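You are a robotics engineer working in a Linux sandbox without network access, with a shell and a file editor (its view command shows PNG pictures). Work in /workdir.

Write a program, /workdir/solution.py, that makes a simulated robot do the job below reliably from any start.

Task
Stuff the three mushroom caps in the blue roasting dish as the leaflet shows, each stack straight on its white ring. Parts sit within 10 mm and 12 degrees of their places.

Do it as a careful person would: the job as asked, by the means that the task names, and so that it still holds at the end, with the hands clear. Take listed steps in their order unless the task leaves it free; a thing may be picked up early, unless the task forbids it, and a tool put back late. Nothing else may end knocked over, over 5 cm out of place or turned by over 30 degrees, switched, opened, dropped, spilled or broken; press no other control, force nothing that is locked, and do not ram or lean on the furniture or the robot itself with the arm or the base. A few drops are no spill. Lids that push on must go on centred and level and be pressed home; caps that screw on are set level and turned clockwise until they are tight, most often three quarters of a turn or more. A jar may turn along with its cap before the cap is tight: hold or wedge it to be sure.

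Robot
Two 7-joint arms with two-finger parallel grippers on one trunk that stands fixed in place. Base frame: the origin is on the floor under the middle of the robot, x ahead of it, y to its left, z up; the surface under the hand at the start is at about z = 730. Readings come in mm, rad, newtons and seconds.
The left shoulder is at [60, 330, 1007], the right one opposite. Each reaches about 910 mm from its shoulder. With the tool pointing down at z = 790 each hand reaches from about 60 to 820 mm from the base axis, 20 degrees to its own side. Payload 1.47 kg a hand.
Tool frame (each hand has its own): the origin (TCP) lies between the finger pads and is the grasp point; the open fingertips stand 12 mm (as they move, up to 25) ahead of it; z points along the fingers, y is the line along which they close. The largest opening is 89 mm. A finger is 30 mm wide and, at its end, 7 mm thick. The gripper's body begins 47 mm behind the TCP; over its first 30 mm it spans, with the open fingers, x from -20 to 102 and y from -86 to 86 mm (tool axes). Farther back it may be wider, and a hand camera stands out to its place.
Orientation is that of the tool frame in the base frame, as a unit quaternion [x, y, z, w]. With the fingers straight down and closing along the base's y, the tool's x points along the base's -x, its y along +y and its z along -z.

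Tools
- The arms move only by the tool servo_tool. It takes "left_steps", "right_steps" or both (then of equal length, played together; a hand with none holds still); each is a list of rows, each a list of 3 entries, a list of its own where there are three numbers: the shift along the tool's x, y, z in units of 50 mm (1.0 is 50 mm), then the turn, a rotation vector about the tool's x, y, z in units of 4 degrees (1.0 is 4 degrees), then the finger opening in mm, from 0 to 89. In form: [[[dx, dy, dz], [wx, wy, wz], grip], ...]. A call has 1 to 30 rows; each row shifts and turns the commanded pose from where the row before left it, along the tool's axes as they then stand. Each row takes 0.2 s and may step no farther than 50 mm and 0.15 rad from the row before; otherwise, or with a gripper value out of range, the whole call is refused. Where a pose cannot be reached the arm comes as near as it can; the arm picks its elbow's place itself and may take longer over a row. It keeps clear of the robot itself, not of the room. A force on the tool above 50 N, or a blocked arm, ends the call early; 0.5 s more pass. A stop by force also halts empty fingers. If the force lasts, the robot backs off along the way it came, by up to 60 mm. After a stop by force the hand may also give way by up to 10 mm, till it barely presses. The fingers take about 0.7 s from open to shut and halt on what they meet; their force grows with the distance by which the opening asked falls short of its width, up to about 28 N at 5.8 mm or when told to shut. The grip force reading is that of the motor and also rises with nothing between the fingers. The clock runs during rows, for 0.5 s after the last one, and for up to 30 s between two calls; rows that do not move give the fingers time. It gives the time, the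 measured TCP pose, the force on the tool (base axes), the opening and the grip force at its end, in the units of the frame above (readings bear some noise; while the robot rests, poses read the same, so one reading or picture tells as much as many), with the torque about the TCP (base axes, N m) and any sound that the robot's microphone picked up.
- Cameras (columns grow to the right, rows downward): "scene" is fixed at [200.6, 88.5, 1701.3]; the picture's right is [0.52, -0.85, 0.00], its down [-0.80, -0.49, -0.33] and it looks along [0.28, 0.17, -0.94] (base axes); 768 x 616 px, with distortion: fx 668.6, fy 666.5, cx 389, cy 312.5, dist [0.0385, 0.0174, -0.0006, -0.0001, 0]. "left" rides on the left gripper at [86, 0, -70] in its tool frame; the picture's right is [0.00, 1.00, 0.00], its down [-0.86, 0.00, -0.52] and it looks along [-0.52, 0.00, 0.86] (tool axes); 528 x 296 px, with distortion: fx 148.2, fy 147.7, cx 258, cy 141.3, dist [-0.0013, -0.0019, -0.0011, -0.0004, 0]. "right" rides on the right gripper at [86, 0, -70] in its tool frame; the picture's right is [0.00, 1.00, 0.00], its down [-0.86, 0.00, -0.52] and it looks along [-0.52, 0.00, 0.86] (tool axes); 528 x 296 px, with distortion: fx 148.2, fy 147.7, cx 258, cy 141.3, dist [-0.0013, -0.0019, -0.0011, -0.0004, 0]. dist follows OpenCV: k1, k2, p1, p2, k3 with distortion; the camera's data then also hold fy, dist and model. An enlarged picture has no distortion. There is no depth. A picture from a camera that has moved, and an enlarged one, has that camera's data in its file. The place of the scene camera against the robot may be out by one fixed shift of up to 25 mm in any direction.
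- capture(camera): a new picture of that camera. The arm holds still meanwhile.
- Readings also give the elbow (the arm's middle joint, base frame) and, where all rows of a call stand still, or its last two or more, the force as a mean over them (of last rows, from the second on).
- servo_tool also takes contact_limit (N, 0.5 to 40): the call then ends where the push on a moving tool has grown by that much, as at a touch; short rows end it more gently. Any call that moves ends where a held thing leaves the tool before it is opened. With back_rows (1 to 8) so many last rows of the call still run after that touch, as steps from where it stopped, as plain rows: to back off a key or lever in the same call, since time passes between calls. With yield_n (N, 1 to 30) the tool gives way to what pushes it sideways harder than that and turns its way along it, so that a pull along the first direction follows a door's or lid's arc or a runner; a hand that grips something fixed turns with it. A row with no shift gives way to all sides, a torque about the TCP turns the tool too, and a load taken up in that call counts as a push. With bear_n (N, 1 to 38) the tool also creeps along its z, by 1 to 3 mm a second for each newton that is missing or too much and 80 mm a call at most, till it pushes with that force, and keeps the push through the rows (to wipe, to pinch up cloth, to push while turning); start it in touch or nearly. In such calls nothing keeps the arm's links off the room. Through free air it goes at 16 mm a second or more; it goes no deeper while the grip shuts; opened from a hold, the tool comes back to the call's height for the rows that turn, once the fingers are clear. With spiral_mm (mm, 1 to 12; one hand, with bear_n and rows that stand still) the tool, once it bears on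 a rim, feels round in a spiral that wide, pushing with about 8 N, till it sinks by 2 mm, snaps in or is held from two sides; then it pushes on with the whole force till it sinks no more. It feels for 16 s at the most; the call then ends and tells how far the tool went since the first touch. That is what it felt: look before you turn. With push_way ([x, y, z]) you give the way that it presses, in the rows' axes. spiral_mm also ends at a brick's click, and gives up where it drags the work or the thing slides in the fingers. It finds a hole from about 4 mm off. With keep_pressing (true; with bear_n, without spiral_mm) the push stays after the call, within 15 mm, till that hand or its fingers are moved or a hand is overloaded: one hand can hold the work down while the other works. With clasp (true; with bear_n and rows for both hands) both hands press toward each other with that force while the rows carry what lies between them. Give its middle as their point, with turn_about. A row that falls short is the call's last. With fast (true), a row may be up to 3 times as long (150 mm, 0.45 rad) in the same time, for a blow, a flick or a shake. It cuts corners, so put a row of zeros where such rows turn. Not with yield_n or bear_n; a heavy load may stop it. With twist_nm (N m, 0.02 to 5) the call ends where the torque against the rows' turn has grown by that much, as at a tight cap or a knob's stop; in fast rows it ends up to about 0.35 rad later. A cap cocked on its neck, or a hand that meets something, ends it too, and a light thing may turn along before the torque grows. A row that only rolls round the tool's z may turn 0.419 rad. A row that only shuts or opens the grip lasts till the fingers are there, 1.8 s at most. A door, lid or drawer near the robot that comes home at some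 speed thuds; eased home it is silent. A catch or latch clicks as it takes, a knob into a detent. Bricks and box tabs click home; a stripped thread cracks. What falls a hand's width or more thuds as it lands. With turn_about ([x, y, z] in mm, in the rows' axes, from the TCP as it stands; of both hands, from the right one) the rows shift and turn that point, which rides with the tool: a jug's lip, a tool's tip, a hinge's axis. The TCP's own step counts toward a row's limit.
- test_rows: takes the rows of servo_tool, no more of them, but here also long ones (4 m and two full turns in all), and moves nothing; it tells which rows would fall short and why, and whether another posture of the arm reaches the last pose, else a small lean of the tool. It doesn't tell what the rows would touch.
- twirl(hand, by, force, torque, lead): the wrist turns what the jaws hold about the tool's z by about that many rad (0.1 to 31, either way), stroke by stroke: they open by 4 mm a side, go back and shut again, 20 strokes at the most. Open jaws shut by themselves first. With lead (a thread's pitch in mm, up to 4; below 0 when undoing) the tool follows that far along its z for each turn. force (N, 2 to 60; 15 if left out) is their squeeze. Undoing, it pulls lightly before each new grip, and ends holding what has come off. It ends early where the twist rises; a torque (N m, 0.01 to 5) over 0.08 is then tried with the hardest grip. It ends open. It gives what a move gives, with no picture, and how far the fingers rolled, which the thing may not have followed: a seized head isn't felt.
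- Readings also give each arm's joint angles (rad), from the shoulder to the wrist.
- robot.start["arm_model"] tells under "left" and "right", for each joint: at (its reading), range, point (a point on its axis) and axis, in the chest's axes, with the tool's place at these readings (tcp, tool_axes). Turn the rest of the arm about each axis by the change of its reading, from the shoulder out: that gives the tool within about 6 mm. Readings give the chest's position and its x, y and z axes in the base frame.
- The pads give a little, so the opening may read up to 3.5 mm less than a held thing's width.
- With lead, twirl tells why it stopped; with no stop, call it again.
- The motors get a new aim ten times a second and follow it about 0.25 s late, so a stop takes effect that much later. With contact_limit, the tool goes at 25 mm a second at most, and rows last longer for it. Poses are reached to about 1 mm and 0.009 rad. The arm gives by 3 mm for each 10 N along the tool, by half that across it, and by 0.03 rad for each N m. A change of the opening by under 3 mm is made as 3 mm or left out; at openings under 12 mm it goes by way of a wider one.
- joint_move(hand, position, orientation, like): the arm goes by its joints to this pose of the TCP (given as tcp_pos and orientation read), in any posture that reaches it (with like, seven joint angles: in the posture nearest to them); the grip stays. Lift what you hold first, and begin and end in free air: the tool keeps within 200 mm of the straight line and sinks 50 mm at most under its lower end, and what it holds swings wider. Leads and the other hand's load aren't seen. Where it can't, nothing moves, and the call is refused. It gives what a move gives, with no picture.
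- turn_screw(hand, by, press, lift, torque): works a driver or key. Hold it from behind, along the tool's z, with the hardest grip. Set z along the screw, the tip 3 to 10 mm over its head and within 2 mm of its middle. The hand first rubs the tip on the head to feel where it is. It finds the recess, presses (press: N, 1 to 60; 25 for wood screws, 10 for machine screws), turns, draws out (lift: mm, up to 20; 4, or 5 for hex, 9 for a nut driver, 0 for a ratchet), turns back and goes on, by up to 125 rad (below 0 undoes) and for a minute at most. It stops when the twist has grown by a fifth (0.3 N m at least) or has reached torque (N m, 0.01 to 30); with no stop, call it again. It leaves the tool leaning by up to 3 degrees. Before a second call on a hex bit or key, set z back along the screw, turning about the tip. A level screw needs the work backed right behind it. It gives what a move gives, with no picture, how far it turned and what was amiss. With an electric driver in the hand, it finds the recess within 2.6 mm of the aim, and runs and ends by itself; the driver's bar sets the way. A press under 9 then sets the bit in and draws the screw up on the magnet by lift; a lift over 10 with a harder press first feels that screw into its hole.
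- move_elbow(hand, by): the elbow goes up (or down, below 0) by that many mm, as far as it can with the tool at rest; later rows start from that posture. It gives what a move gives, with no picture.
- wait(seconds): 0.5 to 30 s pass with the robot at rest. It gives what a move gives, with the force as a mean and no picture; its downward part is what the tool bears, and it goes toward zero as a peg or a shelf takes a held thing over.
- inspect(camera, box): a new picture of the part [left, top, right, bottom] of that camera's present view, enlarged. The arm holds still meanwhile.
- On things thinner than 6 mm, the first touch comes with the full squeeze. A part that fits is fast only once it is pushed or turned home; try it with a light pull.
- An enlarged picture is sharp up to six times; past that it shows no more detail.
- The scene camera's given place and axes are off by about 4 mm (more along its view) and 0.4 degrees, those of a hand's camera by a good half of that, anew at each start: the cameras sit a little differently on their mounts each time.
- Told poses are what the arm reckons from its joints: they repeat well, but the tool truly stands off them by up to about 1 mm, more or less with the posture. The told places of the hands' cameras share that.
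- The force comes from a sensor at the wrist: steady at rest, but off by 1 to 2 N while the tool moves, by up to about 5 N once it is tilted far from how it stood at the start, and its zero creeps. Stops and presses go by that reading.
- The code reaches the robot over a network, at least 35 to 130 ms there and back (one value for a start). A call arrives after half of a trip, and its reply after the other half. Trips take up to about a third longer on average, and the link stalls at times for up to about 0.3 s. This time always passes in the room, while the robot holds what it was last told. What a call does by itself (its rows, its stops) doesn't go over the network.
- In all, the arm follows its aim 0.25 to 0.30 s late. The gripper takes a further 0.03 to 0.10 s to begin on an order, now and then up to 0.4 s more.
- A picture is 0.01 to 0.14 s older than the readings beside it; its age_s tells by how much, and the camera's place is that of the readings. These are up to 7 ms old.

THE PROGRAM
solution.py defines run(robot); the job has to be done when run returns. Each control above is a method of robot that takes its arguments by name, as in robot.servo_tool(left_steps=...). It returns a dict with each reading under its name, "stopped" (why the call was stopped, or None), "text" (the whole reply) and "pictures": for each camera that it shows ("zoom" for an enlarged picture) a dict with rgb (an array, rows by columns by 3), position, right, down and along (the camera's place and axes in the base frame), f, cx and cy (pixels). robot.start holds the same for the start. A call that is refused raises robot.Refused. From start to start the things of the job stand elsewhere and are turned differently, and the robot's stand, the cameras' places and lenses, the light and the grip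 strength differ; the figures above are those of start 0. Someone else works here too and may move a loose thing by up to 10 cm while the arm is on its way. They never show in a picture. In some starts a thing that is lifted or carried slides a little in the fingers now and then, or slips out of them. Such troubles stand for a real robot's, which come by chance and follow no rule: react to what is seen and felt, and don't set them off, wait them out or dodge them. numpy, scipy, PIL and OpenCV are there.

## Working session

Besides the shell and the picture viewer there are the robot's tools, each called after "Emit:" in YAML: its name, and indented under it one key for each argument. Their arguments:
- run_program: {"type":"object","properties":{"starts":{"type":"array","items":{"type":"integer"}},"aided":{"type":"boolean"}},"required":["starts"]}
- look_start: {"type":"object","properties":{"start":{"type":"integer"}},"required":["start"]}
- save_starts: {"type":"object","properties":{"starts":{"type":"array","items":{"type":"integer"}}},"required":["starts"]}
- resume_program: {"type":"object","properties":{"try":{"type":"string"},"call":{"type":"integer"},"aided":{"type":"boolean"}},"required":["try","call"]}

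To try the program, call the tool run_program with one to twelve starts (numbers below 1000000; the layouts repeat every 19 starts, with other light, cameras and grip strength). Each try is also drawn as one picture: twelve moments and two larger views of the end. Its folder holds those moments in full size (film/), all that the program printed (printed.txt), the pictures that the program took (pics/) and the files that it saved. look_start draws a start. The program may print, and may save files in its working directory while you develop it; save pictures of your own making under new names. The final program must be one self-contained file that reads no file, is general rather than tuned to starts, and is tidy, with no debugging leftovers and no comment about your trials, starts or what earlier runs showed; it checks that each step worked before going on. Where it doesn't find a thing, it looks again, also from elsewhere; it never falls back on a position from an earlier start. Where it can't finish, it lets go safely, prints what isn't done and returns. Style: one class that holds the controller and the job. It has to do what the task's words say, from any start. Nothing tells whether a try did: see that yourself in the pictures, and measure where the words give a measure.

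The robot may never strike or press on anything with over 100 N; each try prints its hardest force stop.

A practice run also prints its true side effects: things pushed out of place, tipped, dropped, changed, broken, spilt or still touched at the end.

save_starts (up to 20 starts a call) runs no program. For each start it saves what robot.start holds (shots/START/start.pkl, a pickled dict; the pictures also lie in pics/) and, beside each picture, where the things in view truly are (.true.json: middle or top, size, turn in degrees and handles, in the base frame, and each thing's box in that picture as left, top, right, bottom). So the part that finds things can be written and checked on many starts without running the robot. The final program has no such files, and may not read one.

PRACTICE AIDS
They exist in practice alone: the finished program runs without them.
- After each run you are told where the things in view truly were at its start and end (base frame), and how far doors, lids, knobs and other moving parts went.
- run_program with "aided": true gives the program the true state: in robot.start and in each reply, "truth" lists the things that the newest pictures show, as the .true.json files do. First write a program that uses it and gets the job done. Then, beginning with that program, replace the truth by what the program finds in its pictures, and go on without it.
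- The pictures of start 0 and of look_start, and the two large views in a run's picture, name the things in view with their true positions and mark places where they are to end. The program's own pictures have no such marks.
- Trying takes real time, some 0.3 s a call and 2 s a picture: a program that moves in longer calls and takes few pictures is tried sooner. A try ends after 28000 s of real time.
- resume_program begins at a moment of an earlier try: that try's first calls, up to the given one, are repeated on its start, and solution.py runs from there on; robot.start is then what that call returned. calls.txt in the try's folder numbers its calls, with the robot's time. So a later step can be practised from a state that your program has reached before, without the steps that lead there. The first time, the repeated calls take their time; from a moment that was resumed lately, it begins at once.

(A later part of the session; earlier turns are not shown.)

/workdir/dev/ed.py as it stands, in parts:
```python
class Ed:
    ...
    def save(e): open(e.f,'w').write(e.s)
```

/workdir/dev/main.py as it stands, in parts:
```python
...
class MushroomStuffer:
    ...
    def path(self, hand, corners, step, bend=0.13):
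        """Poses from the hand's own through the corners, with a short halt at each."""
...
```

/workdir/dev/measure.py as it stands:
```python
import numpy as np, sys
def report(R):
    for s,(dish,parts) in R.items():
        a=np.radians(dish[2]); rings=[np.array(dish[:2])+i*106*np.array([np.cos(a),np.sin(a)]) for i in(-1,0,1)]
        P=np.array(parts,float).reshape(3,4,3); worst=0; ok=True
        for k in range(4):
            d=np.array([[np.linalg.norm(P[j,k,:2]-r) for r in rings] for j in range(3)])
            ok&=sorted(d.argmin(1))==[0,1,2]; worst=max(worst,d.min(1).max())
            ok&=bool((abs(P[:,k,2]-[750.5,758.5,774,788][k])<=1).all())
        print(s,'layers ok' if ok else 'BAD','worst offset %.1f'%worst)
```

```bash
cd /workdir/dev && cat > m040.py <<'E'
from measure import report
report({
324:((695,112,-93),[(692,5,751),(694,112,758),(695,114,774),(694,114,788),(701,218,750),(702,220,758),(690,7,774),(700,220,788),(696,112,750),(691,5,758),(701,219,774),(690,8,788)]),
325:((579,31,-88),[(577,138,750),(579,31,758),(576,139,774),(576,140,788),(584,-77,750),(584,-78,758),(578,31,774),(582,-74,788),(580,31,750),(577,137,758),(584,-74,774),(577,32,788)]),
326:((581,155,-93),[(576,46,750),(586,263,758),(575,46,774),(572,47,788),(582,152,750),(582,153,758),(582,153,774),(580,154,788),(587,263,750),(576,46,758),(587,263,774),(585,262,788)]),
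327:((691,136,-90),[(692,242,750),(691,135,758),(691,135,774),(692,136,788),(693,28,750),(691,243,758),(689,243,774),(689,241,788),(693,134,750),(692,30,758),(691,30,774),(691,31,788)]),
328:((533,56,-95),[(544,164,751),(544,166,759),(532,57,774),(541,163,788),(533,58,750),(533,58,758),(542,164,774),(532,56,788),(522,-52,750),(522,-52,758),(522,-50,774),(522,-50,788)]),
329:((729,204,-88),[(734,98,750),(724,307,758),(725,309,774),(730,99,788),(730,202,750),(729,203,758),(731,204,774),(726,204,788),(726,308,750),(732,99,758),(731,99,774),(723,309,788)]),
330:((651,135,-87),[(647,244,751),(651,135,758),(646,242,774),(648,135,788),(658,27,750),(646,244,758),(656,28,774),(643,242,788),(652,137,750),(657,26,758),(651,135,774),(654,28,788)]),
331:((691,110,-96),[(704,216,750),(704,216,758),(693,108,774),(702,215,788),(693,109,751),(679,6,758),(681,5,774),(689,107,788),(680,5,750),(693,107,758),(704,213,774),(681,4,788)]),
332:((726,97,-94),[(728,98,751),(736,203,758),(735,205,774),(736,205,788),(735,204,750),(727,98,758),(721,-9,774),(726,98,788),(722,-10,750),(722,-10,758),(727,98,774),(720,-11,788)]),
333:((664,72,-91),[(664,180,750),(664,73,758),(664,73,774),(662,179,788),(664,74,750),(666,-33,758),(663,179,774),(664,73,788),(665,-35,750),(664,179,758),(665,-34,774),(663,-33,788)]),
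})
E
python3 m040.py; cd ../runs; for d in 040_*; do echo "$d printed:[$(cat $d/printed.txt | head -3)] scenes: $(ls $d/pics | grep '_scene.png' | tr '\n' ' ')"; done; ls 040_start324 040_start324/film; head -5 040_start324/calls.txt
```

```text
324 layers ok worst offset 2.8
325 layers ok worst offset 3.3
326 layers ok worst offset 4.1
327 layers ok worst offset 2.8
328 layers ok worst offset 4.7
329 layers ok worst offset 3.2
330 layers ok worst offset 3.5
331 layers ok worst offset 3.6
332 layers ok worst offset 3.6
333 layers ok worst offset 4.0
040_start324 printed:[] scenes: 000_scene.png 011_scene.png 262_scene.png 481_scene.png 678_scene.png 863_scene.png 
040_start325 printed:[] scenes: 000_scene.png 011_scene.png 388_scene.png 561_scene.png 
040_start326 printed:[] scenes: 000_scene.png 011_scene.png 
040_start327 printed:[] scenes: 000_scene.png 011_scene.png 110_scene.png 385_scene.png 713_scene.png 
040_start328 printed:[] scenes: 000_scene.png 011_scene.png 
040_start329 printed:[] scenes: 000_scene.png 008_scene.png 624_scene.png 
040_start330 printed:[] scenes: 000_scene.png 011_scene.png 
040_start331 printed:[] scenes: 000_scene.png 011_scene.png 205_scene.png 268_scene.png 379_scene.png 
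040_start332 printed:[] scenes: 000_scene.png 011_scene.png 471_scene.png 
040_start333 printed:[] scenes: 000_scene.png 011_scene.png 
040_start324:
calls.txt
film
film.png
pics
printed.txt
solution.py

040_start324/film:
00_0s.png
01_45s.png
02_77s.png
03_131s.png
04_209s.png
05_292s.png
06_447s.png
07_561s.png
08_694s.png
09_812s.png
10_945s.png
11_1143s.png
1 0.2 s test_rows
2 1.0 s servo_tool
3 4.4 s servo_tool
4 5.4 s joint_move
5 5.5 s test_rows
```

```bash
cd /workdir && python3 - <<'E'
from PIL import Image, ImageDraw
import glob,os,re
print(Image.open('runs/040_start324/film.png').size, Image.open('runs/040_start324/film/11_1143s.png').size)
# last hand pictures of the three stacks
rows=[]
for s in range(324,334):
    d=f'runs/040_start{s}/pics'
    z=sorted(glob.glob(d+'/*_zoom.png'),key=lambda p:int(os.path.basename(p).split('_')[0]))[-9:]
    rows.append((s,[z[1],z[4],z[7]]))
w,h=300,168
S=Image.new('RGB',(6*w,5*h))
for k,(s,ps) in enumerate(rows):
    for i,p in enumerate(ps):
        im=Image.open(p).convert('RGB').resize((w,h)); ImageDraw.Draw(im).text((3,3),f'{s}',fill='yellow')
        S.paste(im,(((k%2)*3+i)*w,(k//2)*h))
S.save('dev/ends040.png')
ev=[]
for s in range(324,334):
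    d=f'runs/040_start{s}/pics'
    num=lambda p:int(os.path.basename(p).split('_')[0])
    sc=sorted(num(p) for p in glob.glob(d+'/*_scene.png'))[2:]
    allp=sorted([p for p in glob.glob(d+'/*.png') if 'scene' not in p],key=num)
    for n in sc: ev.append((s,n,[p for p in allp if num(p)<n][-6:]))
w,h=290,163
for part in range(2):
    E=ev[part*7:(part+1)*7]
    S=Image.new('RGB',(6*w,len(E)*h))
    for k,(s,n,ps) in enumerate(E):
        for i,p in enumerate(ps):
            im=Image.open(p).convert('RGB').resize((w,h)); ImageDraw.Draw(im).text((3,3),f'{s} {os.path.basename(p)[:-4]} -> {n}',fill='yellow')
            S.paste(im,(i*w,k*h))
    S.save(f'dev/ev040_{part}.png')
print(len(ev))
E
```

```text
(1280, 1000) (640, 400)
14
```

View /workdir/dev/ends040.png

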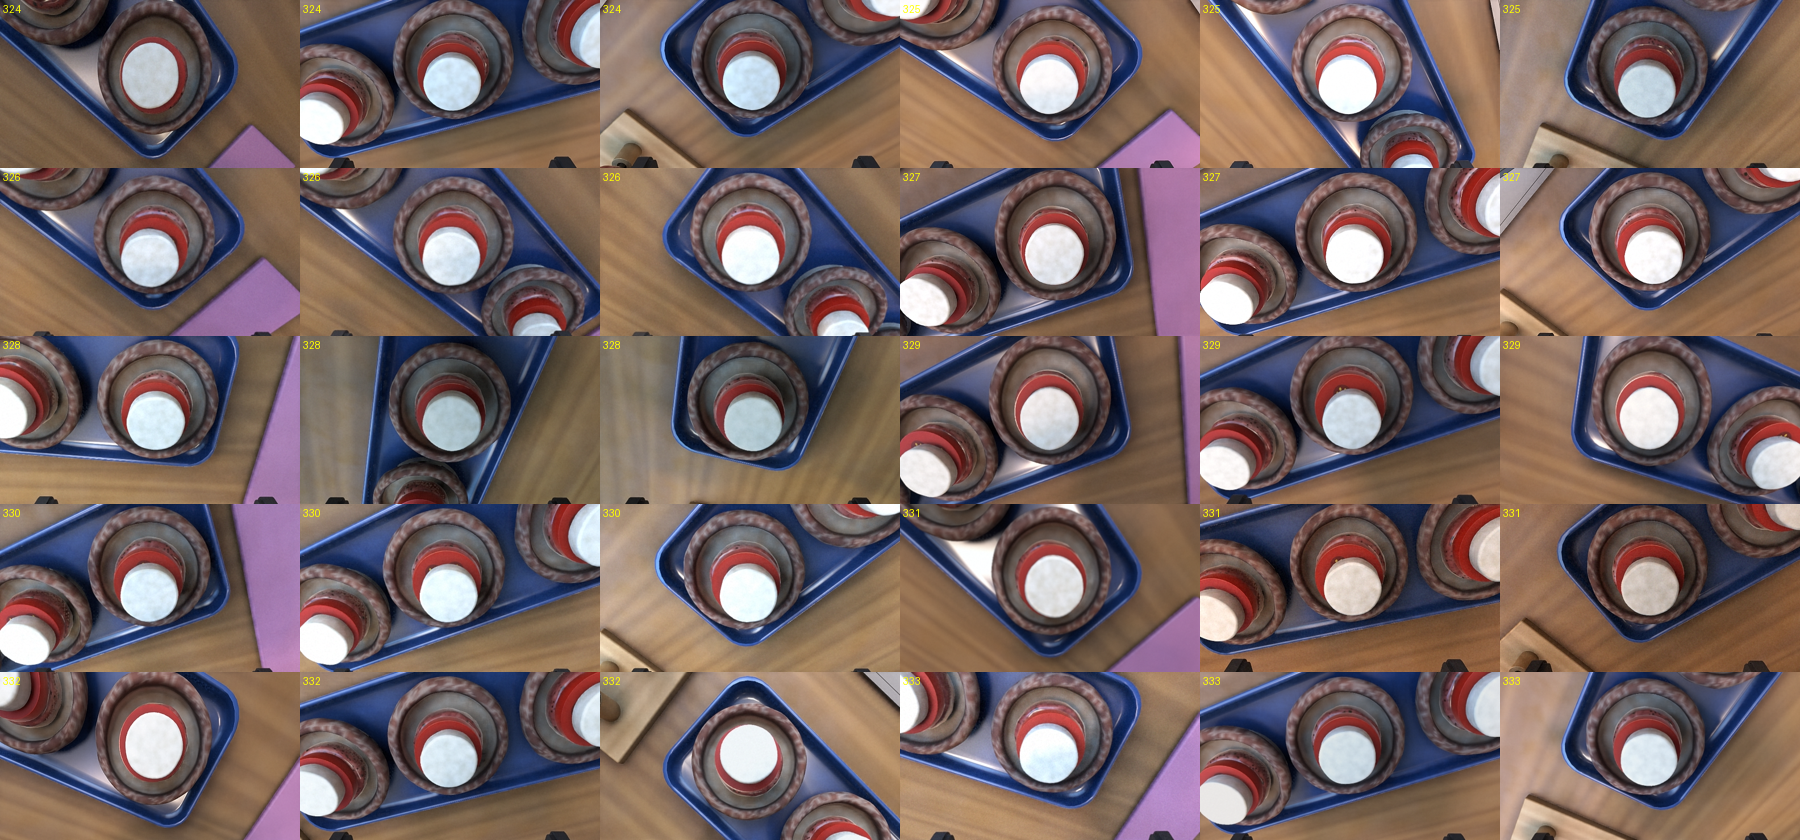

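View /workdir/dev/ev040_0.png

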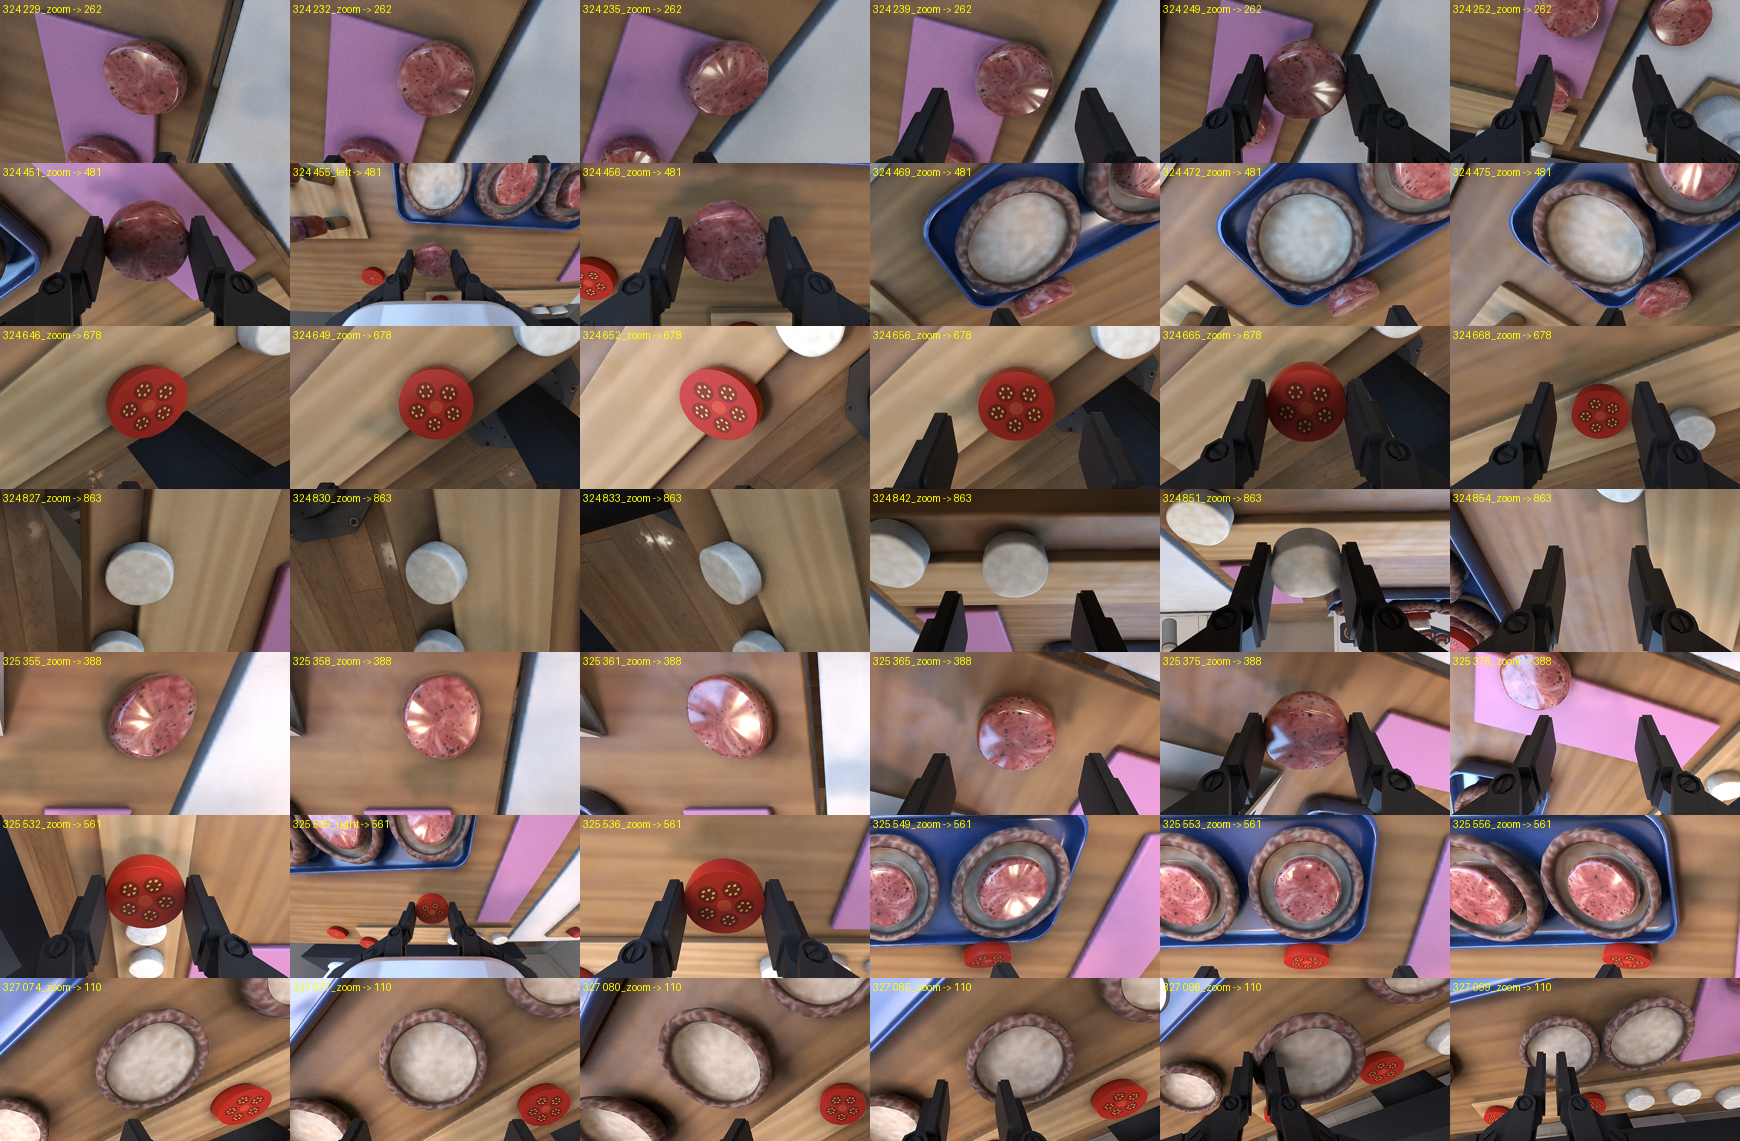

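View /workdir/dev/ev040_1.png

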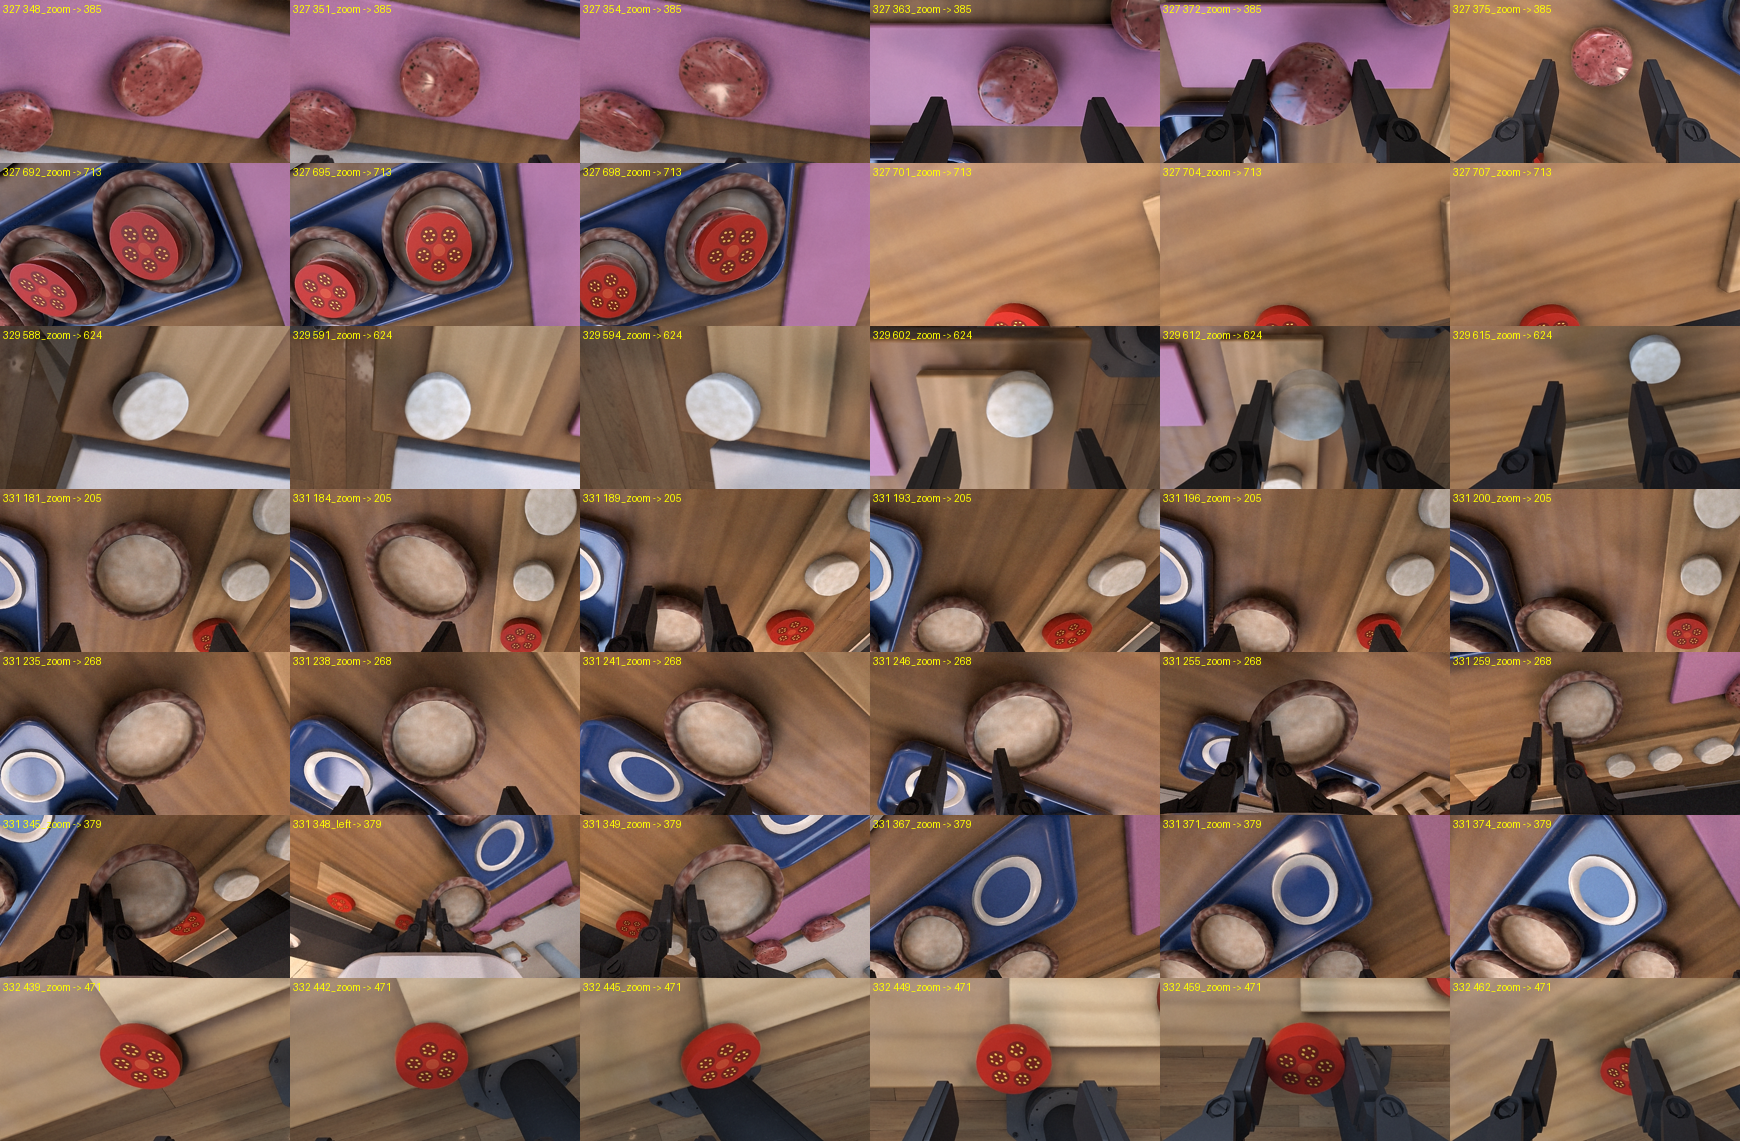

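Emit:
run_program:
  starts: [334,335,336,337,338,339,340,341,342]

```text
start 334: the program ran to its end; ended at 802 s after 737 calls; force stops 0; side effects: none; picture: runs/041_start334/film.png
truly, at the start (base frame, mm): roasting dish middle [686.0, 57.0, 741.0], turned -87.0 degrees; mushroom cap middle [541.0, 177.0, 745.0], turned 84.0 degrees; lamb patty middle [687.0, -217.0, 747.0], turned -180.0 degrees; tomato slice middle [477.0, 297.0, 736.0], turned 105.0 degrees; goat cheese round middle [381.0, -94.0, 748.0], turned 30.0 degrees; mushroom cap middle [524.0, 35.0, 745.0], turned 136.0 degrees; lamb patty middle [600.0, -193.0, 747.0], turned 160.0 degrees; tomato slice middle [388.0, 80.0, 746.0], turned 14.0 degrees; goat cheese round middle [495.0, -215.0, 746.0], turned 129.0 degrees; mushroom cap middle [520.0, -89.0, 745.0], turned -170.0 degrees; lamb patty middle [826.0, -171.0, 739.0], turned -49.0 degrees; tomato slice middle [417.0, -16.0, 746.0], turned 140.0 degrees; goat cheese round middle [433.0, -266.0, 746.0], turned -7.0 degrees; shaker lid middle [527.0, -432.0, 766.0], turned 90.0 degrees; patty board middle [600.0, -193.0, 734.0], turned -90.0 degrees; spout cap middle [442.0, -440.0, 748.0], turned 90.0 degrees
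truly, at the end (base frame, mm): roasting dish middle [686.0, 57.0, 741.0], turned -87.0 degrees; mushroom cap middle [688.0, 57.0, 750.0], turned 11.0 degrees; lamb patty middle [694.0, -48.0, 759.0], turned 160.0 degrees; tomato slice middle [681.0, 164.0, 774.0], turned 125.0 degrees; goat cheese round middle [680.0, 164.0, 788.0], turned 119.0 degrees; mushroom cap middle [682.0, 165.0, 751.0], turned 95.0 degrees; lamb patty middle [689.0, 55.0, 758.0], turned 139.0 degrees; tomato slice middle [686.0, 57.0, 774.0], turned 34.0 degrees; goat cheese round middle [691.0, -48.0, 788.0], turned 29.0 degrees; mushroom cap middle [696.0, -48.0, 751.0], turned 49.0 degrees; lamb patty middle [682.0, 165.0, 759.0], turned -20.0 degrees; tomato slice middle [693.0, -48.0, 774.0], turned 50.0 degrees; goat cheese round middle [687.0, 57.0, 788.0], turned -78.0 degrees; mixing wheel middle [442.0, -525.0, 754.0], turned 90.0 degrees; spout cap middle [442.0, -440.0, 748.0], turned 90.0 degrees; drying board middle [487.0, -480.0, 739.0], turned -90.0 degrees

start 335: the program ran to its end; ended at 726 s after 684 calls; force stops 0; side effects: none; picture: runs/041_start335/film.png
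truly, at the start (base frame, mm): roasting dish middle [575.0, 124.0, 741.0], turned -91.0 degrees; mushroom cap middle [431.0, 223.0, 745.0], turned 77.0 degrees; lamb patty middle [413.0, -200.0, 745.0], turned -12.0 degrees; tomato slice middle [301.0, 221.0, 746.0], turned 39.0 degrees; goat cheese round middle [317.0, -45.0, 748.0], turned 90.0 degrees; mushroom cap middle [420.0, 83.0, 745.0], turned 140.0 degrees; lamb patty middle [515.0, -144.0, 747.0], turned -102.0 degrees; tomato slice middle [277.0, 120.0, 746.0], turned 102.0 degrees; goat cheese round middle [317.0, -111.0, 748.0], turned 90.0 degrees; mushroom cap middle [440.0, -39.0, 745.0], turned -176.0 degrees; lamb patty middle [607.0, -197.0, 745.0], turned -63.0 degrees; tomato slice middle [317.0, 34.0, 746.0], turned 140.0 degrees; goat cheese round middle [340.0, -204.0, 748.0], turned -163.0 degrees; shaker beaker middle [530.0, -480.0, 796.0], turned -90.0 degrees; shaker lid middle [427.0, -382.0, 766.0], turned 90.0 degrees; patty board middle [500.0, -143.0, 734.0], turned -90.0 degrees
truly, at the end (base frame, mm): roasting dish middle [575.0, 124.0, 741.0], turned -91.0 degrees; mushroom cap middle [578.0, 123.0, 751.0], turned 78.0 degrees; lamb patty middle [577.0, 122.0, 758.0], turned -113.0 degrees; tomato slice middle [574.0, 18.0, 774.0], turned 60.0 degrees; goat cheese round middle [577.0, 230.0, 788.0], turned 121.0 degrees; mushroom cap middle [576.0, 231.0, 750.0], turned 158.0 degrees; lamb patty middle [575.0, 231.0, 758.0], turned -12.0 degrees; tomato slice middle [577.0, 230.0, 774.0], turned 102.0 degrees; goat cheese round middle [576.0, 122.0, 788.0], turned 180.0 degrees; mushroom cap middle [574.0, 15.0, 750.0], turned -157.0 degrees; lamb patty middle [574.0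, 16.0, 758.0], turned -153.0 degrees; tomato slice middle [577.0, 123.0, 774.0], turned -50.0 degrees; goat cheese round middle [572.0, 16.0, 788.0], turned 177.0 degrees; mixing wheel middle [342.0, -475.0, 754.0], turned 90.0 degrees; sealing ring middle [427.0, -475.0, 750.0], turned 90.0 degrees; spout cap middle [342.0, -390.0, 748.0], turned 90.0 degrees

start 336: the program ran to its end; ended at 768 s after 683 calls; force stops 0; side effects: none; picture: runs/041_start336/film.png
truly, at the start (base frame, mm): roasting dish middle [634.0, 51.0, 741.0], turned -95.0 degrees; mushroom cap middle [477.0, 194.0, 745.0], turned 83.0 degrees; lamb patty middle [467.0, -193.0, 747.0], turned 90.0 degrees; tomato slice middle [361.0, 195.0, 745.0], turned 58.0 degrees; goat cheese round middle [318.0, -104.0, 744.0], turned 74.0 degrees; mushroom cap middle [470.0, 33.0, 745.0], turned 140.0 degrees; lamb patty middle [607.0, -186.0, 747.0], turned 63.0 degrees; tomato slice middle [344.0, 108.0, 746.0], turned -166.0 degrees; goat cheese round middle [391.0, -214.0, 748.0], turned 20.0 degrees; mushroom cap middle [470.0, -89.0, 745.0], turned -170.0 degrees; lamb patty middle [786.0, -218.0, 739.0], turned -76.0 degrees; tomato slice middle [341.0, 19.0, 746.0], turned 103.0 degrees; goat cheese round middle [319.0, -240.0, 744.0], turned -148.0 degrees; patty board middle [550.0, -193.0, 734.0], turned -90.0 degrees; topping board middle [367.0, -35.0, 735.0], turned -90.0 degrees; lamb skewer middle [594.0, 337.0, 829.0], turned 90.0 degrees
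truly, at the end (base frame, mm): roasting dish middle [634.0, 51.0, 741.0], turned -95.0 degrees; mushroom cap middle [636.0, 52.0, 751.0], turned 133.0 degrees; lamb patty middle [643.0, 153.0, 758.0], turned 171.0 degrees; tomato slice middle [643.0, 155.0, 774.0], turned 150.0 degrees; goat cheese round middle [645.0, 155.0, 788.0], turned -147.0 degrees; mushroom cap middle [643.0, 154.0, 750.0], turned 172.0 degrees; lamb patty middle [635.0, 51.0, 759.0], turned 4.0 degrees; tomato slice middle [635.0, 53.0, 774.0], turned -135.0 degrees; goat cheese round middle [624.0, -54.0, 788.0], turned 0.0 degrees; mushroom cap middle [625.0, -53.0, 750.0], turned 128.0 degrees; lamb patty middle [625.0, -50.0, 758.0], turned -26.0 degrees; tomato slice middle [624.0, -52.0, 774.0], turned 23.0 degrees; goat cheese round middle [637.0, 53.0, 788.0], turned -2.0 degrees; mixing wheel middle [392.0, -525.0, 754.0], turned 90.0 degrees; spout cap middle [392.0, -440.0, 748.0], turned 90.0 degrees; drying board middle [437.0, -480.0, 739.0], turned -90.0 degrees

start 337: the program ran to its end; ended at 1008 s after 855 calls; force stops 0; side effects: none; picture: runs/041_start337/film.png
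truly, at the start (base frame, mm): roasting dish middle [694.0, 62.0, 741.0], turned -91.0 degrees; mushroom cap middle [507.0, 271.0, 745.0], turned 76.0 degrees; lamb patty middle [503.0, -253.0, 747.0], turned 93.0 degrees; tomato slice middle [386.0, 257.0, 736.0], turned -65.0 degrees; goat cheese round middle [417.0, -95.0, 748.0], turned 90.0 degrees; mushroom cap middle [543.0, 51.0, 745.0], turned 146.0 degrees; lamb patty middle [609.0, -207.0, 747.0], turned 160.0 degrees; tomato slice middle [417.0, 67.0, 746.0], turned 115.0 degrees; goat cheese round middle [417.0, -161.0, 748.0], turned 90.0 degrees; mushroom cap middle [519.0, -97.0, 745.0], turned -176.0 degrees; lamb patty middle [790.0, -184.0, 739.0], turned 126.0 degrees; tomato slice middle [417.0, -16.0, 746.0], turned 140.0 degrees; goat cheese round middle [417.0, -227.0, 748.0], turned 90.0 degrees; patty board middle [609.0, -207.0, 734.0], turned -90.0 degrees; shaker lid middle [527.0, -432.0, 766.0], turned 90.0 degrees; lamb skewer middle [644.0, 337.0, 829.0], turned 90.0 degrees
truly, at the end (base frame, mm): roasting dish middle [694.0, 62.0, 741.0], turned -91.0 degrees; mushroom cap middle [698.0, 167.0, 750.0], turned 56.0 degrees; lamb patty middle [699.0, 166.0, 758.0], turned 44.0 degrees; tomato slice middle [698.0, 168.0, 774.0], turned -102.0 degrees; goat cheese round middle [698.0, 168.0, 788.0], turned -180.0 degrees; mushroom cap middle [697.0, 61.0, 751.0], turned 146.0 degrees; lamb patty middle [692.0, -42.0, 758.0], turned 119.0 degrees; tomato slice middle [695.0, 63.0, 774.0], turned 96.0 degrees; goat cheese round middle [696.0, 63.0, 788.0], turned 39.0 degrees; mushroom cap middle [691.0, -42.0, 750.0], turned 145.0 degrees; lamb patty middle [695.0, 62.0, 759.0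], turned 47.0 degrees; tomato slice middle [692.0, -43.0, 774.0], turned 50.0 degrees; goat cheese round middle [691.0, -45.0, 788.0], turned 29.0 degrees; mixing wheel middle [442.0, -525.0, 754.0], turned 90.0 degrees; spout cap middle [442.0, -440.0, 748.0], turned 90.0 degrees; drying board middle [487.0, -480.0, 739.0], turned -90.0 degrees

start 338: the program ran to its end; ended at 924 s after 781 calls; force stops 0; side effects: none; picture: runs/041_start338/film.png
truly, at the start (base frame, mm): roasting dish middle [623.0, 77.0, 741.0], turned -90.0 degrees; mushroom cap middle [477.0, 180.0, 745.0], turned 84.0 degrees; lamb patty middle [437.0, -251.0, 744.0], turned 23.0 degrees; tomato slice middle [337.0, 167.0, 746.0], turned -70.0 degrees; goat cheese round middle [367.0, -95.0, 748.0], turned 90.0 degrees; mushroom cap middle [470.0, 33.0, 745.0], turned 140.0 degrees; lamb patty middle [533.0, -195.0, 747.0], turned -152.0 degrees; tomato slice middle [367.0, 67.0, 746.0], turned 115.0 degrees; goat cheese round middle [348.0, -156.0, 748.0], turned 76.0 degrees; mushroom cap middle [483.0, -85.0, 745.0], turned -176.0 degrees; lamb patty middle [651.0, -216.0, 747.0], turned -71.0 degrees; tomato slice middle [320.0, -27.0, 743.0], turned -29.0 degrees; goat cheese round middle [318.0, -236.0, 744.0], turned -12.0 degrees; lamb skewer middle [594.0, 337.0, 829.0], turned 90.0 degrees; topping board middle [367.0, -35.0, 735.0], turned -90.0 degrees; lamb skewer middle [658.0, 338.0, 829.0], turned 137.0 degrees
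truly, at the end (base frame, mm): roasting dish middle [623.0, 77.0, 741.0], turned -90.0 degrees; mushroom cap middle [622.0, 184.0, 750.0], turned -148.0 degrees; lamb patty middle [624.0, 77.0, 758.0], turned -66.0 degrees; tomato slice middle [623.0, 77.0, 774.0], turned -29.0 degrees; goat cheese round middle [622.0, 184.0, 788.0], turned 161.0 degrees; mushroom cap middle [625.0, 78.0, 750.0], turned -172.0 degrees; lamb patty middle [622.0, 182.0, 758.0], turned -62.0 degrees; tomato slice middle [624.0, -30.0, 774.0], turned 176.0 degrees; goat cheese round middle [624.0, -29.0, 788.0], turned 37.0 degrees; mushroom cap middle [624.0, -32.0, 750.0], turned 128.0 degrees; lamb patty middle [624.0, -33.0, 758.0], turned 118.0 degrees; tomato slice middle [622.0, 183.0, 774.0], turned -47.0 degrees; goat cheese round middle [622.0, 76.0, 788.0], turned 170.0 degrees; mixing wheel middle [392.0, -525.0, 754.0], turned 90.0 degrees; spout cap middle [392.0, -440.0, 748.0], turned 90.0 degrees; drying board middle [437.0, -480.0, 739.0], turned -90.0 degrees

start 339: the program ran to its end; ended at 754 s after 677 calls; force stops 0; side effects: none; picture: runs/041_start339/film.png
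truly, at the start (base frame, mm): roasting dish middle [583.0, 59.0, 741.0], turned -88.0 degrees; mushroom cap middle [437.0, 202.0, 745.0], turned 93.0 degrees; lamb patty middle [417.0, -193.0, 747.0], turned 90.0 degrees; tomato slice middle [316.0, 272.0, 736.0], turned 172.0 degrees; goat cheese round middle [293.0, 146.0, 748.0], turned 134.0 degrees; mushroom cap middle [421.0, 71.0, 745.0], turned 150.0 degrees; lamb patty middle [528.0, -170.0, 747.0], turned -67.0 degrees; tomato slice middle [317.0, 67.0, 746.0], turned 115.0 degrees; goat cheese round middle [307.0, -168.0, 748.0], turned 1.0 degrees; mushroom cap middle [420.0, -89.0, 745.0], turned -170.0 degrees; lamb patty middle [624.0, -186.0, 747.0], turned 40.0 degrees; tomato slice middle [317.0, -16.0, 746.0], turned 140.0 degrees; goat cheese round middle [317.0, -227.0, 748.0], turned 90.0 degrees; lamb skewer middle [544.0, 337.0, 829.0], turned 90.0 degrees; patty board middle [500.0, -193.0, 734.0], turned -90.0 degrees; lamb skewer middle [608.0, 338.0, 829.0], turned 137.0 degrees
truly, at the end (base frame, mm): roasting dish middle [583.0, 59.0, 741.0], turned -88.0 degrees; mushroom cap middle [578.0, 166.0, 750.0], turned -99.0 degrees; lamb patty middle [584.0, 61.0, 758.0], turned 70.0 degrees; tomato slice middle [583.0, 59.0, 774.0], turned -169.0 degrees; goat cheese round middle [576.0, 164.0, 788.0], turned 171.0 degrees; mushroom cap middle [584.0, 60.0, 750.0], turned -124.0 degrees; lamb patty middle [579.0, 166.0, 758.0], turned 23.0 degrees; tomato slice middle [579.0, 165.0, 774.0], turned 174.0 degrees; goat cheese round middle [586.0, -48.0, 788.0], turned -69.0 degrees; mushroom cap middle [586.0, -48.0, 750.0], turned 73.0 degrees; lamb patty middle [586.0, -48.0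, 758.0], turned 81.0 degrees; tomato slice middle [586.0, -48.0, 774.0], turned -140.0 degrees; goat cheese round middle [582.0, 58.0, 788.0], turned 70.0 degrees; mixing wheel middle [342.0, -525.0, 754.0], turned 90.0 degrees; spout cap middle [342.0, -440.0, 748.0], turned 90.0 degrees; sealing ring middle [427.0, -525.0, 750.0], turned 90.0 degrees

start 340: the program ran to its end; ended at 839 s after 796 calls; force stops 0; side effects: none; picture: runs/041_start340/film.png
truly, at the start (base frame, mm): roasting dish middle [523.0, 178.0, 741.0], turned -94.0 degrees; mushroom cap middle [370.0, 255.0, 745.0], turned 90.0 degrees; lamb patty middle [337.0, -124.0, 747.0], turned 155.0 degrees; tomato slice middle [304.0, 409.0, 736.0], turned 164.0 degrees; goat cheese round middle [267.0, 5.0, 748.0], turned 90.0 degrees; mushroom cap middle [370.0, 133.0, 745.0], turned 140.0 degrees; lamb patty middle [489.0, -125.0, 747.0], turned 104.0 degrees; tomato slice middle [222.0, 168.0, 744.0], turned 4.0 degrees; goat cheese round middle [267.0, -61.0, 748.0], turned 90.0 degrees; mushroom cap middle [370.0, 11.0, 745.0], turned -170.0 degrees; lamb patty middle [579.0, -105.0, 747.0], turned 151.0 degrees; tomato slice middle [267.0, 84.0, 746.0], turned 140.0 degrees; goat cheese round middle [267.0, -127.0, 748.0], turned 90.0 degrees; lamb skewer middle [494.0, 437.0, 829.0], turned 90.0 degrees; lamb skewer middle [558.0, 437.0, 829.0], turned 137.0 degrees; lamb skewer middle [489.0, 501.0, 829.0], turned -176.0 degrees
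truly, at the end (base frame, mm): roasting dish middle [523.0, 178.0, 741.0], turned -94.0 degrees; mushroom cap middle [515.0, 70.0, 750.0], turned 82.0 degrees; lamb patty middle [516.0, 69.0, 758.0], turned 116.0 degrees; tomato slice middle [530.0, 287.0, 774.0], turned 93.0 degrees; goat cheese round middle [520.0, 179.0, 788.0], turned 150.0 degrees; mushroom cap middle [521.0, 180.0, 750.0], turned -180.0 degrees; lamb patty middle [532.0, 286.0, 758.0], turned 155.0 degrees; tomato slice middle [516.0, 71.0, 774.0], turned 4.0 degrees; goat cheese round middle [514.0, 72.0, 788.0], turned 171.0 degrees; mushroom cap middle [532.0, 285.0, 750.0], turned -130.0 degrees; lamb patty middle [522.0, 180.0, 758.0], turned 143.0 degrees; tomato slice middle [522.0, 178.0, 774.0], turned 180.0 degrees; goat cheese round middle [531.0, 286.0, 788.0], turned 121.0 degrees; lamb skewer middle [491.0, 563.0, 829.0], turned -82.0 degrees; mixing wheel middle [292.0, -425.0, 754.0], turned 90.0 degrees; lamb skewer middle [489.0, 501.0, 829.0], turned -176.0 degrees

start 341: the program ran to its end; ended at 985 s after 871 calls; force stops 0; side effects: none; picture: runs/041_start341/film.png
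truly, at the start (base frame, mm): roasting dish middle [700.0, 120.0, 741.0], turned -92.0 degrees; mushroom cap middle [548.0, 218.0, 745.0], turned 99.0 degrees; lamb patty middle [517.0, -143.0, 747.0], turned 90.0 degrees; tomato slice middle [486.0, 357.0, 736.0], turned 23.0 degrees; goat cheese round middle [439.0, -146.0, 748.0], turned -67.0 degrees; mushroom cap middle [520.0, 83.0, 745.0], turned 140.0 degrees; lamb patty middle [593.0, -195.0, 745.0], turned -97.0 degrees; tomato slice middle [388.0, 162.0, 746.0], turned -75.0 degrees; goat cheese round middle [415.0, -87.0, 748.0], turned 90.0 degrees; mushroom cap middle [520.0, -39.0, 745.0], turned -170.0 degrees; lamb patty middle [674.0, -116.0, 747.0], turned 85.0 degrees; tomato slice middle [414.0, 58.0, 746.0], turned 140.0 degrees; goat cheese round middle [379.0, -161.0, 748.0], turned 87.0 degrees; patty board middle [600.0, -143.0, 734.0], turned -90.0 degrees; topping board middle [414.0, 39.0, 735.0], turned -90.0 degrees; shaker lid middle [527.0, -382.0, 766.0], turned 90.0 degrees
truly, at the end (base frame, mm): roasting dish middle [700.0, 120.0, 741.0], turned -92.0 degrees; mushroom cap middle [702.0, 121.0, 750.0], turned 29.0 degrees; lamb patty middle [704.0, 222.0, 758.0], turned 137.0 degrees; tomato slice middle [703.0, 225.0, 774.0], turned 13.0 degrees; goat cheese round middle [703.0, 225.0, 788.0], turned 2.0 degrees; mushroom cap middle [697.0, 15.0, 750.0], turned -158.0 degrees; lamb patty middle [697.0, 15.0, 758.0], turned -168.0 degrees; tomato slice middle [701.0, 120.0, 774.0], turned -95.0 degrees; goat cheese round middle [699.0, 120.0, 788.0], turned -180.0 degrees; mushroom cap middle [703.0, 224.0, 750.0], turned -51.0 degrees; lamb patty middle [701.0, 120.0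, 758.0], turned 126.0 degrees; tomato slice middle [697.0, 15.0, 774.0], turned -179.0 degrees; goat cheese round middle [694.0, 15.0, 788.0], turned 37.0 degrees; mixing wheel middle [442.0, -475.0, 754.0], turned 90.0 degrees; spout cap middle [442.0, -390.0, 748.0], turned 90.0 degrees; drying board middle [487.0, -430.0, 739.0], turned -90.0 degrees

start 342: the program ran to its end; ended at 727 s after 688 calls; force stops 0; side effects: none; picture: runs/041_start342/film.png
truly, at the start (base frame, mm): roasting dish middle [638.0, 213.0, 741.0], turned -93.0 degrees; mushroom cap middle [485.0, 366.0, 745.0], turned 91.0 degrees; lamb patty middle [464.0, -47.0, 747.0], turned 89.0 degrees; tomato slice middle [404.0, 467.0, 736.0], turned -14.0 degrees; goat cheese round middle [324.0, 52.0, 746.0], turned -164.0 degrees; mushroom cap middle [479.0, 202.0, 745.0], turned 126.0 degrees; lamb patty middle [547.0, -80.0, 747.0], turned 8.0 degrees; tomato slice middle [326.0, 220.0, 745.0], turned 149.0 degrees; goat cheese round middle [332.0, -21.0, 748.0], turned -51.0 degrees; mushroom cap middle [469.0, 58.0, 745.0], turned -175.0 degrees; lamb patty middle [645.0, -40.0, 747.0], turned -46.0 degrees; tomato slice middle [367.0, 134.0, 746.0], turned 140.0 degrees; goat cheese round middle [399.0, -100.0, 748.0], turned 163.0 degrees; lamb skewer middle [594.0, 487.0, 829.0], turned 90.0 degrees; lamb skewer middle [589.0, 551.0, 829.0], turned -176.0 degrees; lamb skewer middle [658.0, 488.0, 829.0], turned 137.0 degrees
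truly, at the end (base frame, mm): roasting dish middle [638.0, 213.0, 741.0], turned -93.0 degrees; mushroom cap middle [644.0, 318.0, 750.0], turned 141.0 degrees; lamb patty middle [636.0, 213.0, 758.0], turned 170.0 degrees; tomato slice middle [644.0, 320.0, 774.0], turned -64.0 degrees; goat cheese round middle [644.0, 319.0, 788.0], turned -121.0 degrees; mushroom cap middle [634.0, 107.0, 750.0], turned 35.0 degrees; lamb patty middle [633.0, 106.0, 758.0], turned 99.0 degrees; tomato slice middle [637.0, 213.0, 774.0], turned 141.0 degrees; goat cheese round middle [631.0, 106.0, 788.0], turned 27.0 degrees; mushroom cap middle [638.0, 213.0, 750.0], turned 175.0 degrees; lamb patty middle [644.0, 318.0, 758.0], turned 74.0 degrees; tomato slice middle [633.0, 107.0, 774.0], turned 160.0 degrees; goat cheese round middle [635.0, 213.0, 788.0], turned -107.0 degrees; mixing wheel middle [392.0, -375.0, 754.0], turned 90.0 degrees; lamb skewer middle [589.0, 551.0, 829.0], turned -176.0 degrees; lamb skewer middle [591.0, 614.0, 829.0], turned -82.0 degrees
```

```bash
cd /workdir/dev && cat > m041.py <<'E'
from measure import report
report({
334:((686,57,-87),[(688,57,750),(694,-48,759),(681,164,774),(680,164,788),(682,165,751),(689,55,758),(686,57,774),(691,-48,788),(696,-48,751),(682,165,759),(693,-48,774),(687,57,788)]),
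335:((575,124,-91),[(578,123,751),(577,122,758),(574,18,774),(577,230,788),(576,231,750),(575,231,758),(577,230,774),(576,122,788),(574,15,750),(574,16,758),(577,123,774),(572,16,788)]),
336:((634,51,-95),[(636,52,751),(643,153,758),(643,155,774),(645,155,788),(643,154,750),(635,51,759),(635,53,774),(624,-54,788),(625,-53,750),(625,-50,758),(624,-52,774),(637,53,788)]),
337:((694,62,-91),[(698,167,750),(699,166,758),(698,168,774),(698,168,788),(697,61,751),(692,-42,758),(695,63,774),(696,63,788),(691,-42,750),(695,62,759),(692,-43,774),(691,-45,788)]),
338:((623,77,-90),[(622,184,750),(624,77,758),(623,77,774),(622,184,788),(625,78,750),(622,182,758),(624,-30,774),(624,-29,788),(624,-32,750),(624,-33,758),(622,183,774),(622,76,788)]),
339:((583,59,-88),[(578,166,750),(584,61,758),(583,59,774),(576,164,788),(584,60,750),(579,166,758),(579,165,774),(586,-48,788),(586,-48,750),(586,-48,758),(586,-48,774),(582,58,788)]),
340:((523,178,-94),[(515,70,750),(516,69,758),(530,287,774),(520,179,788),(521,180,750),(532,286,758),(516,71,774),(514,72,788),(532,285,750),(522,180,758),(522,178,774),(531,286,788)]),
341:((700,120,-92),[(702,121,750),(704,222,758),(703,225,774),(703,225,788),(697,15,750),(697,15,758),(701,120,774),(699,120,788),(703,224,750),(701,120,758),(697,15,774),(694,15,788)]),
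342:((638,213,-93),[(644,318,750),(636,213,758),(644,320,774),(644,319,788),(634,107,750),(633,106,758),(637,213,774),(631,106,788),(638,213,750),(644,318,758),(633,107,774),(635,213,788)]),
})
E
python3 m041.py; cd ../runs; for d in 041_*; do echo "$d printed:[$(cat $d/printed.txt | head -3)] scenes: $(ls $d/pics | grep '_scene.png' | tr '\n' ' ')"; done
cd /workdir && python3 - <<'E'
from PIL import Image, ImageDraw
import glob,os
num=lambda p:int(os.path.basename(p).split('_')[0])
w,h=600,300
S=Image.new('RGB',(3*w,3*200*2))
for k,s in enumerate(range(334,343)):
    im=Image.open(f'runs/041_start{s}/film.png').convert('RGB')
    im=im.crop((640,600,1280,1000)).resize((w,375)); ImageDraw.Draw(im).text((3,20),f'{s}',fill='yellow')
    S.paste(im,((k%3)*w,(k//3)*400))
S.save('dev/ends041.png')
ev=[]
for s in range(334,343):
    d=f'runs/041_start{s}/pics'
    sc=sorted(num(p) for p in glob.glob(d+'/*_scene.png'))[2:]
    allp=sorted([p for p in glob.glob(d+'/*.png') if 'scene' not in p],key=num)
    for n in sc: ev.append((s,n,[p for p in allp if num(p)<n][-6:]))
w,h=290,163
S=Image.new('RGB',(6*w,len(ev)*h))
for k,(s,n,ps) in enumerate(ev):
    for i,p in enumerate(ps):
        im=Image.open(p).convert('RGB').resize((w,h)); ImageDraw.Draw(im).text((3,3),f'{s} {os.path.basename(p)[:-4]} -> {n}',fill='yellow')
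        S.paste(im,(i*w,k*h))
S.save('dev/ev041.png'); print(len(ev))
E
md5sum solution.py runs/041_start342/solution.py; grep -n -i "truth\|open(\|pickle\|imwrite\|debug\|trial\|start [0-9]" solution.py
```

```text
334 layers ok worst offset 4.5
335 layers ok worst offset 3.2
336 layers ok worst offset 4.6
337 layers ok worst offset 3.7
338 layers ok worst offset 4.1
339 layers ok worst offset 3.4
340 layers ok worst offset 3.3
341 layers ok worst offset 3.9
342 layers ok worst offset 3.0
041_start334 printed:[] scenes: 000_scene.png 011_scene.png 528_scene.png 
041_start335 printed:[] scenes: 000_scene.png 010_scene.png 
041_start336 printed:[] scenes: 000_scene.png 011_scene.png 
041_start337 printed:[] scenes: 000_scene.png 011_scene.png 331_scene.png 598_scene.png 
041_start338 printed:[] scenes: 000_scene.png 011_scene.png 229_scene.png 
041_start339 printed:[] scenes: 000_scene.png 011_scene.png 
041_start340 printed:[] scenes: 000_scene.png 008_scene.png 200_scene.png 374_scene.png 
041_start341 printed:[] scenes: 000_scene.png 011_scene.png 218_scene.png 712_scene.png 
041_start342 printed:[] scenes: 000_scene.png 010_scene.png 
8
4d8a144540cf3d6e42300fe22008a824  solution.py
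4d8a144540cf3d6e42300fe22008a824  runs/041_start342/solution.py
```

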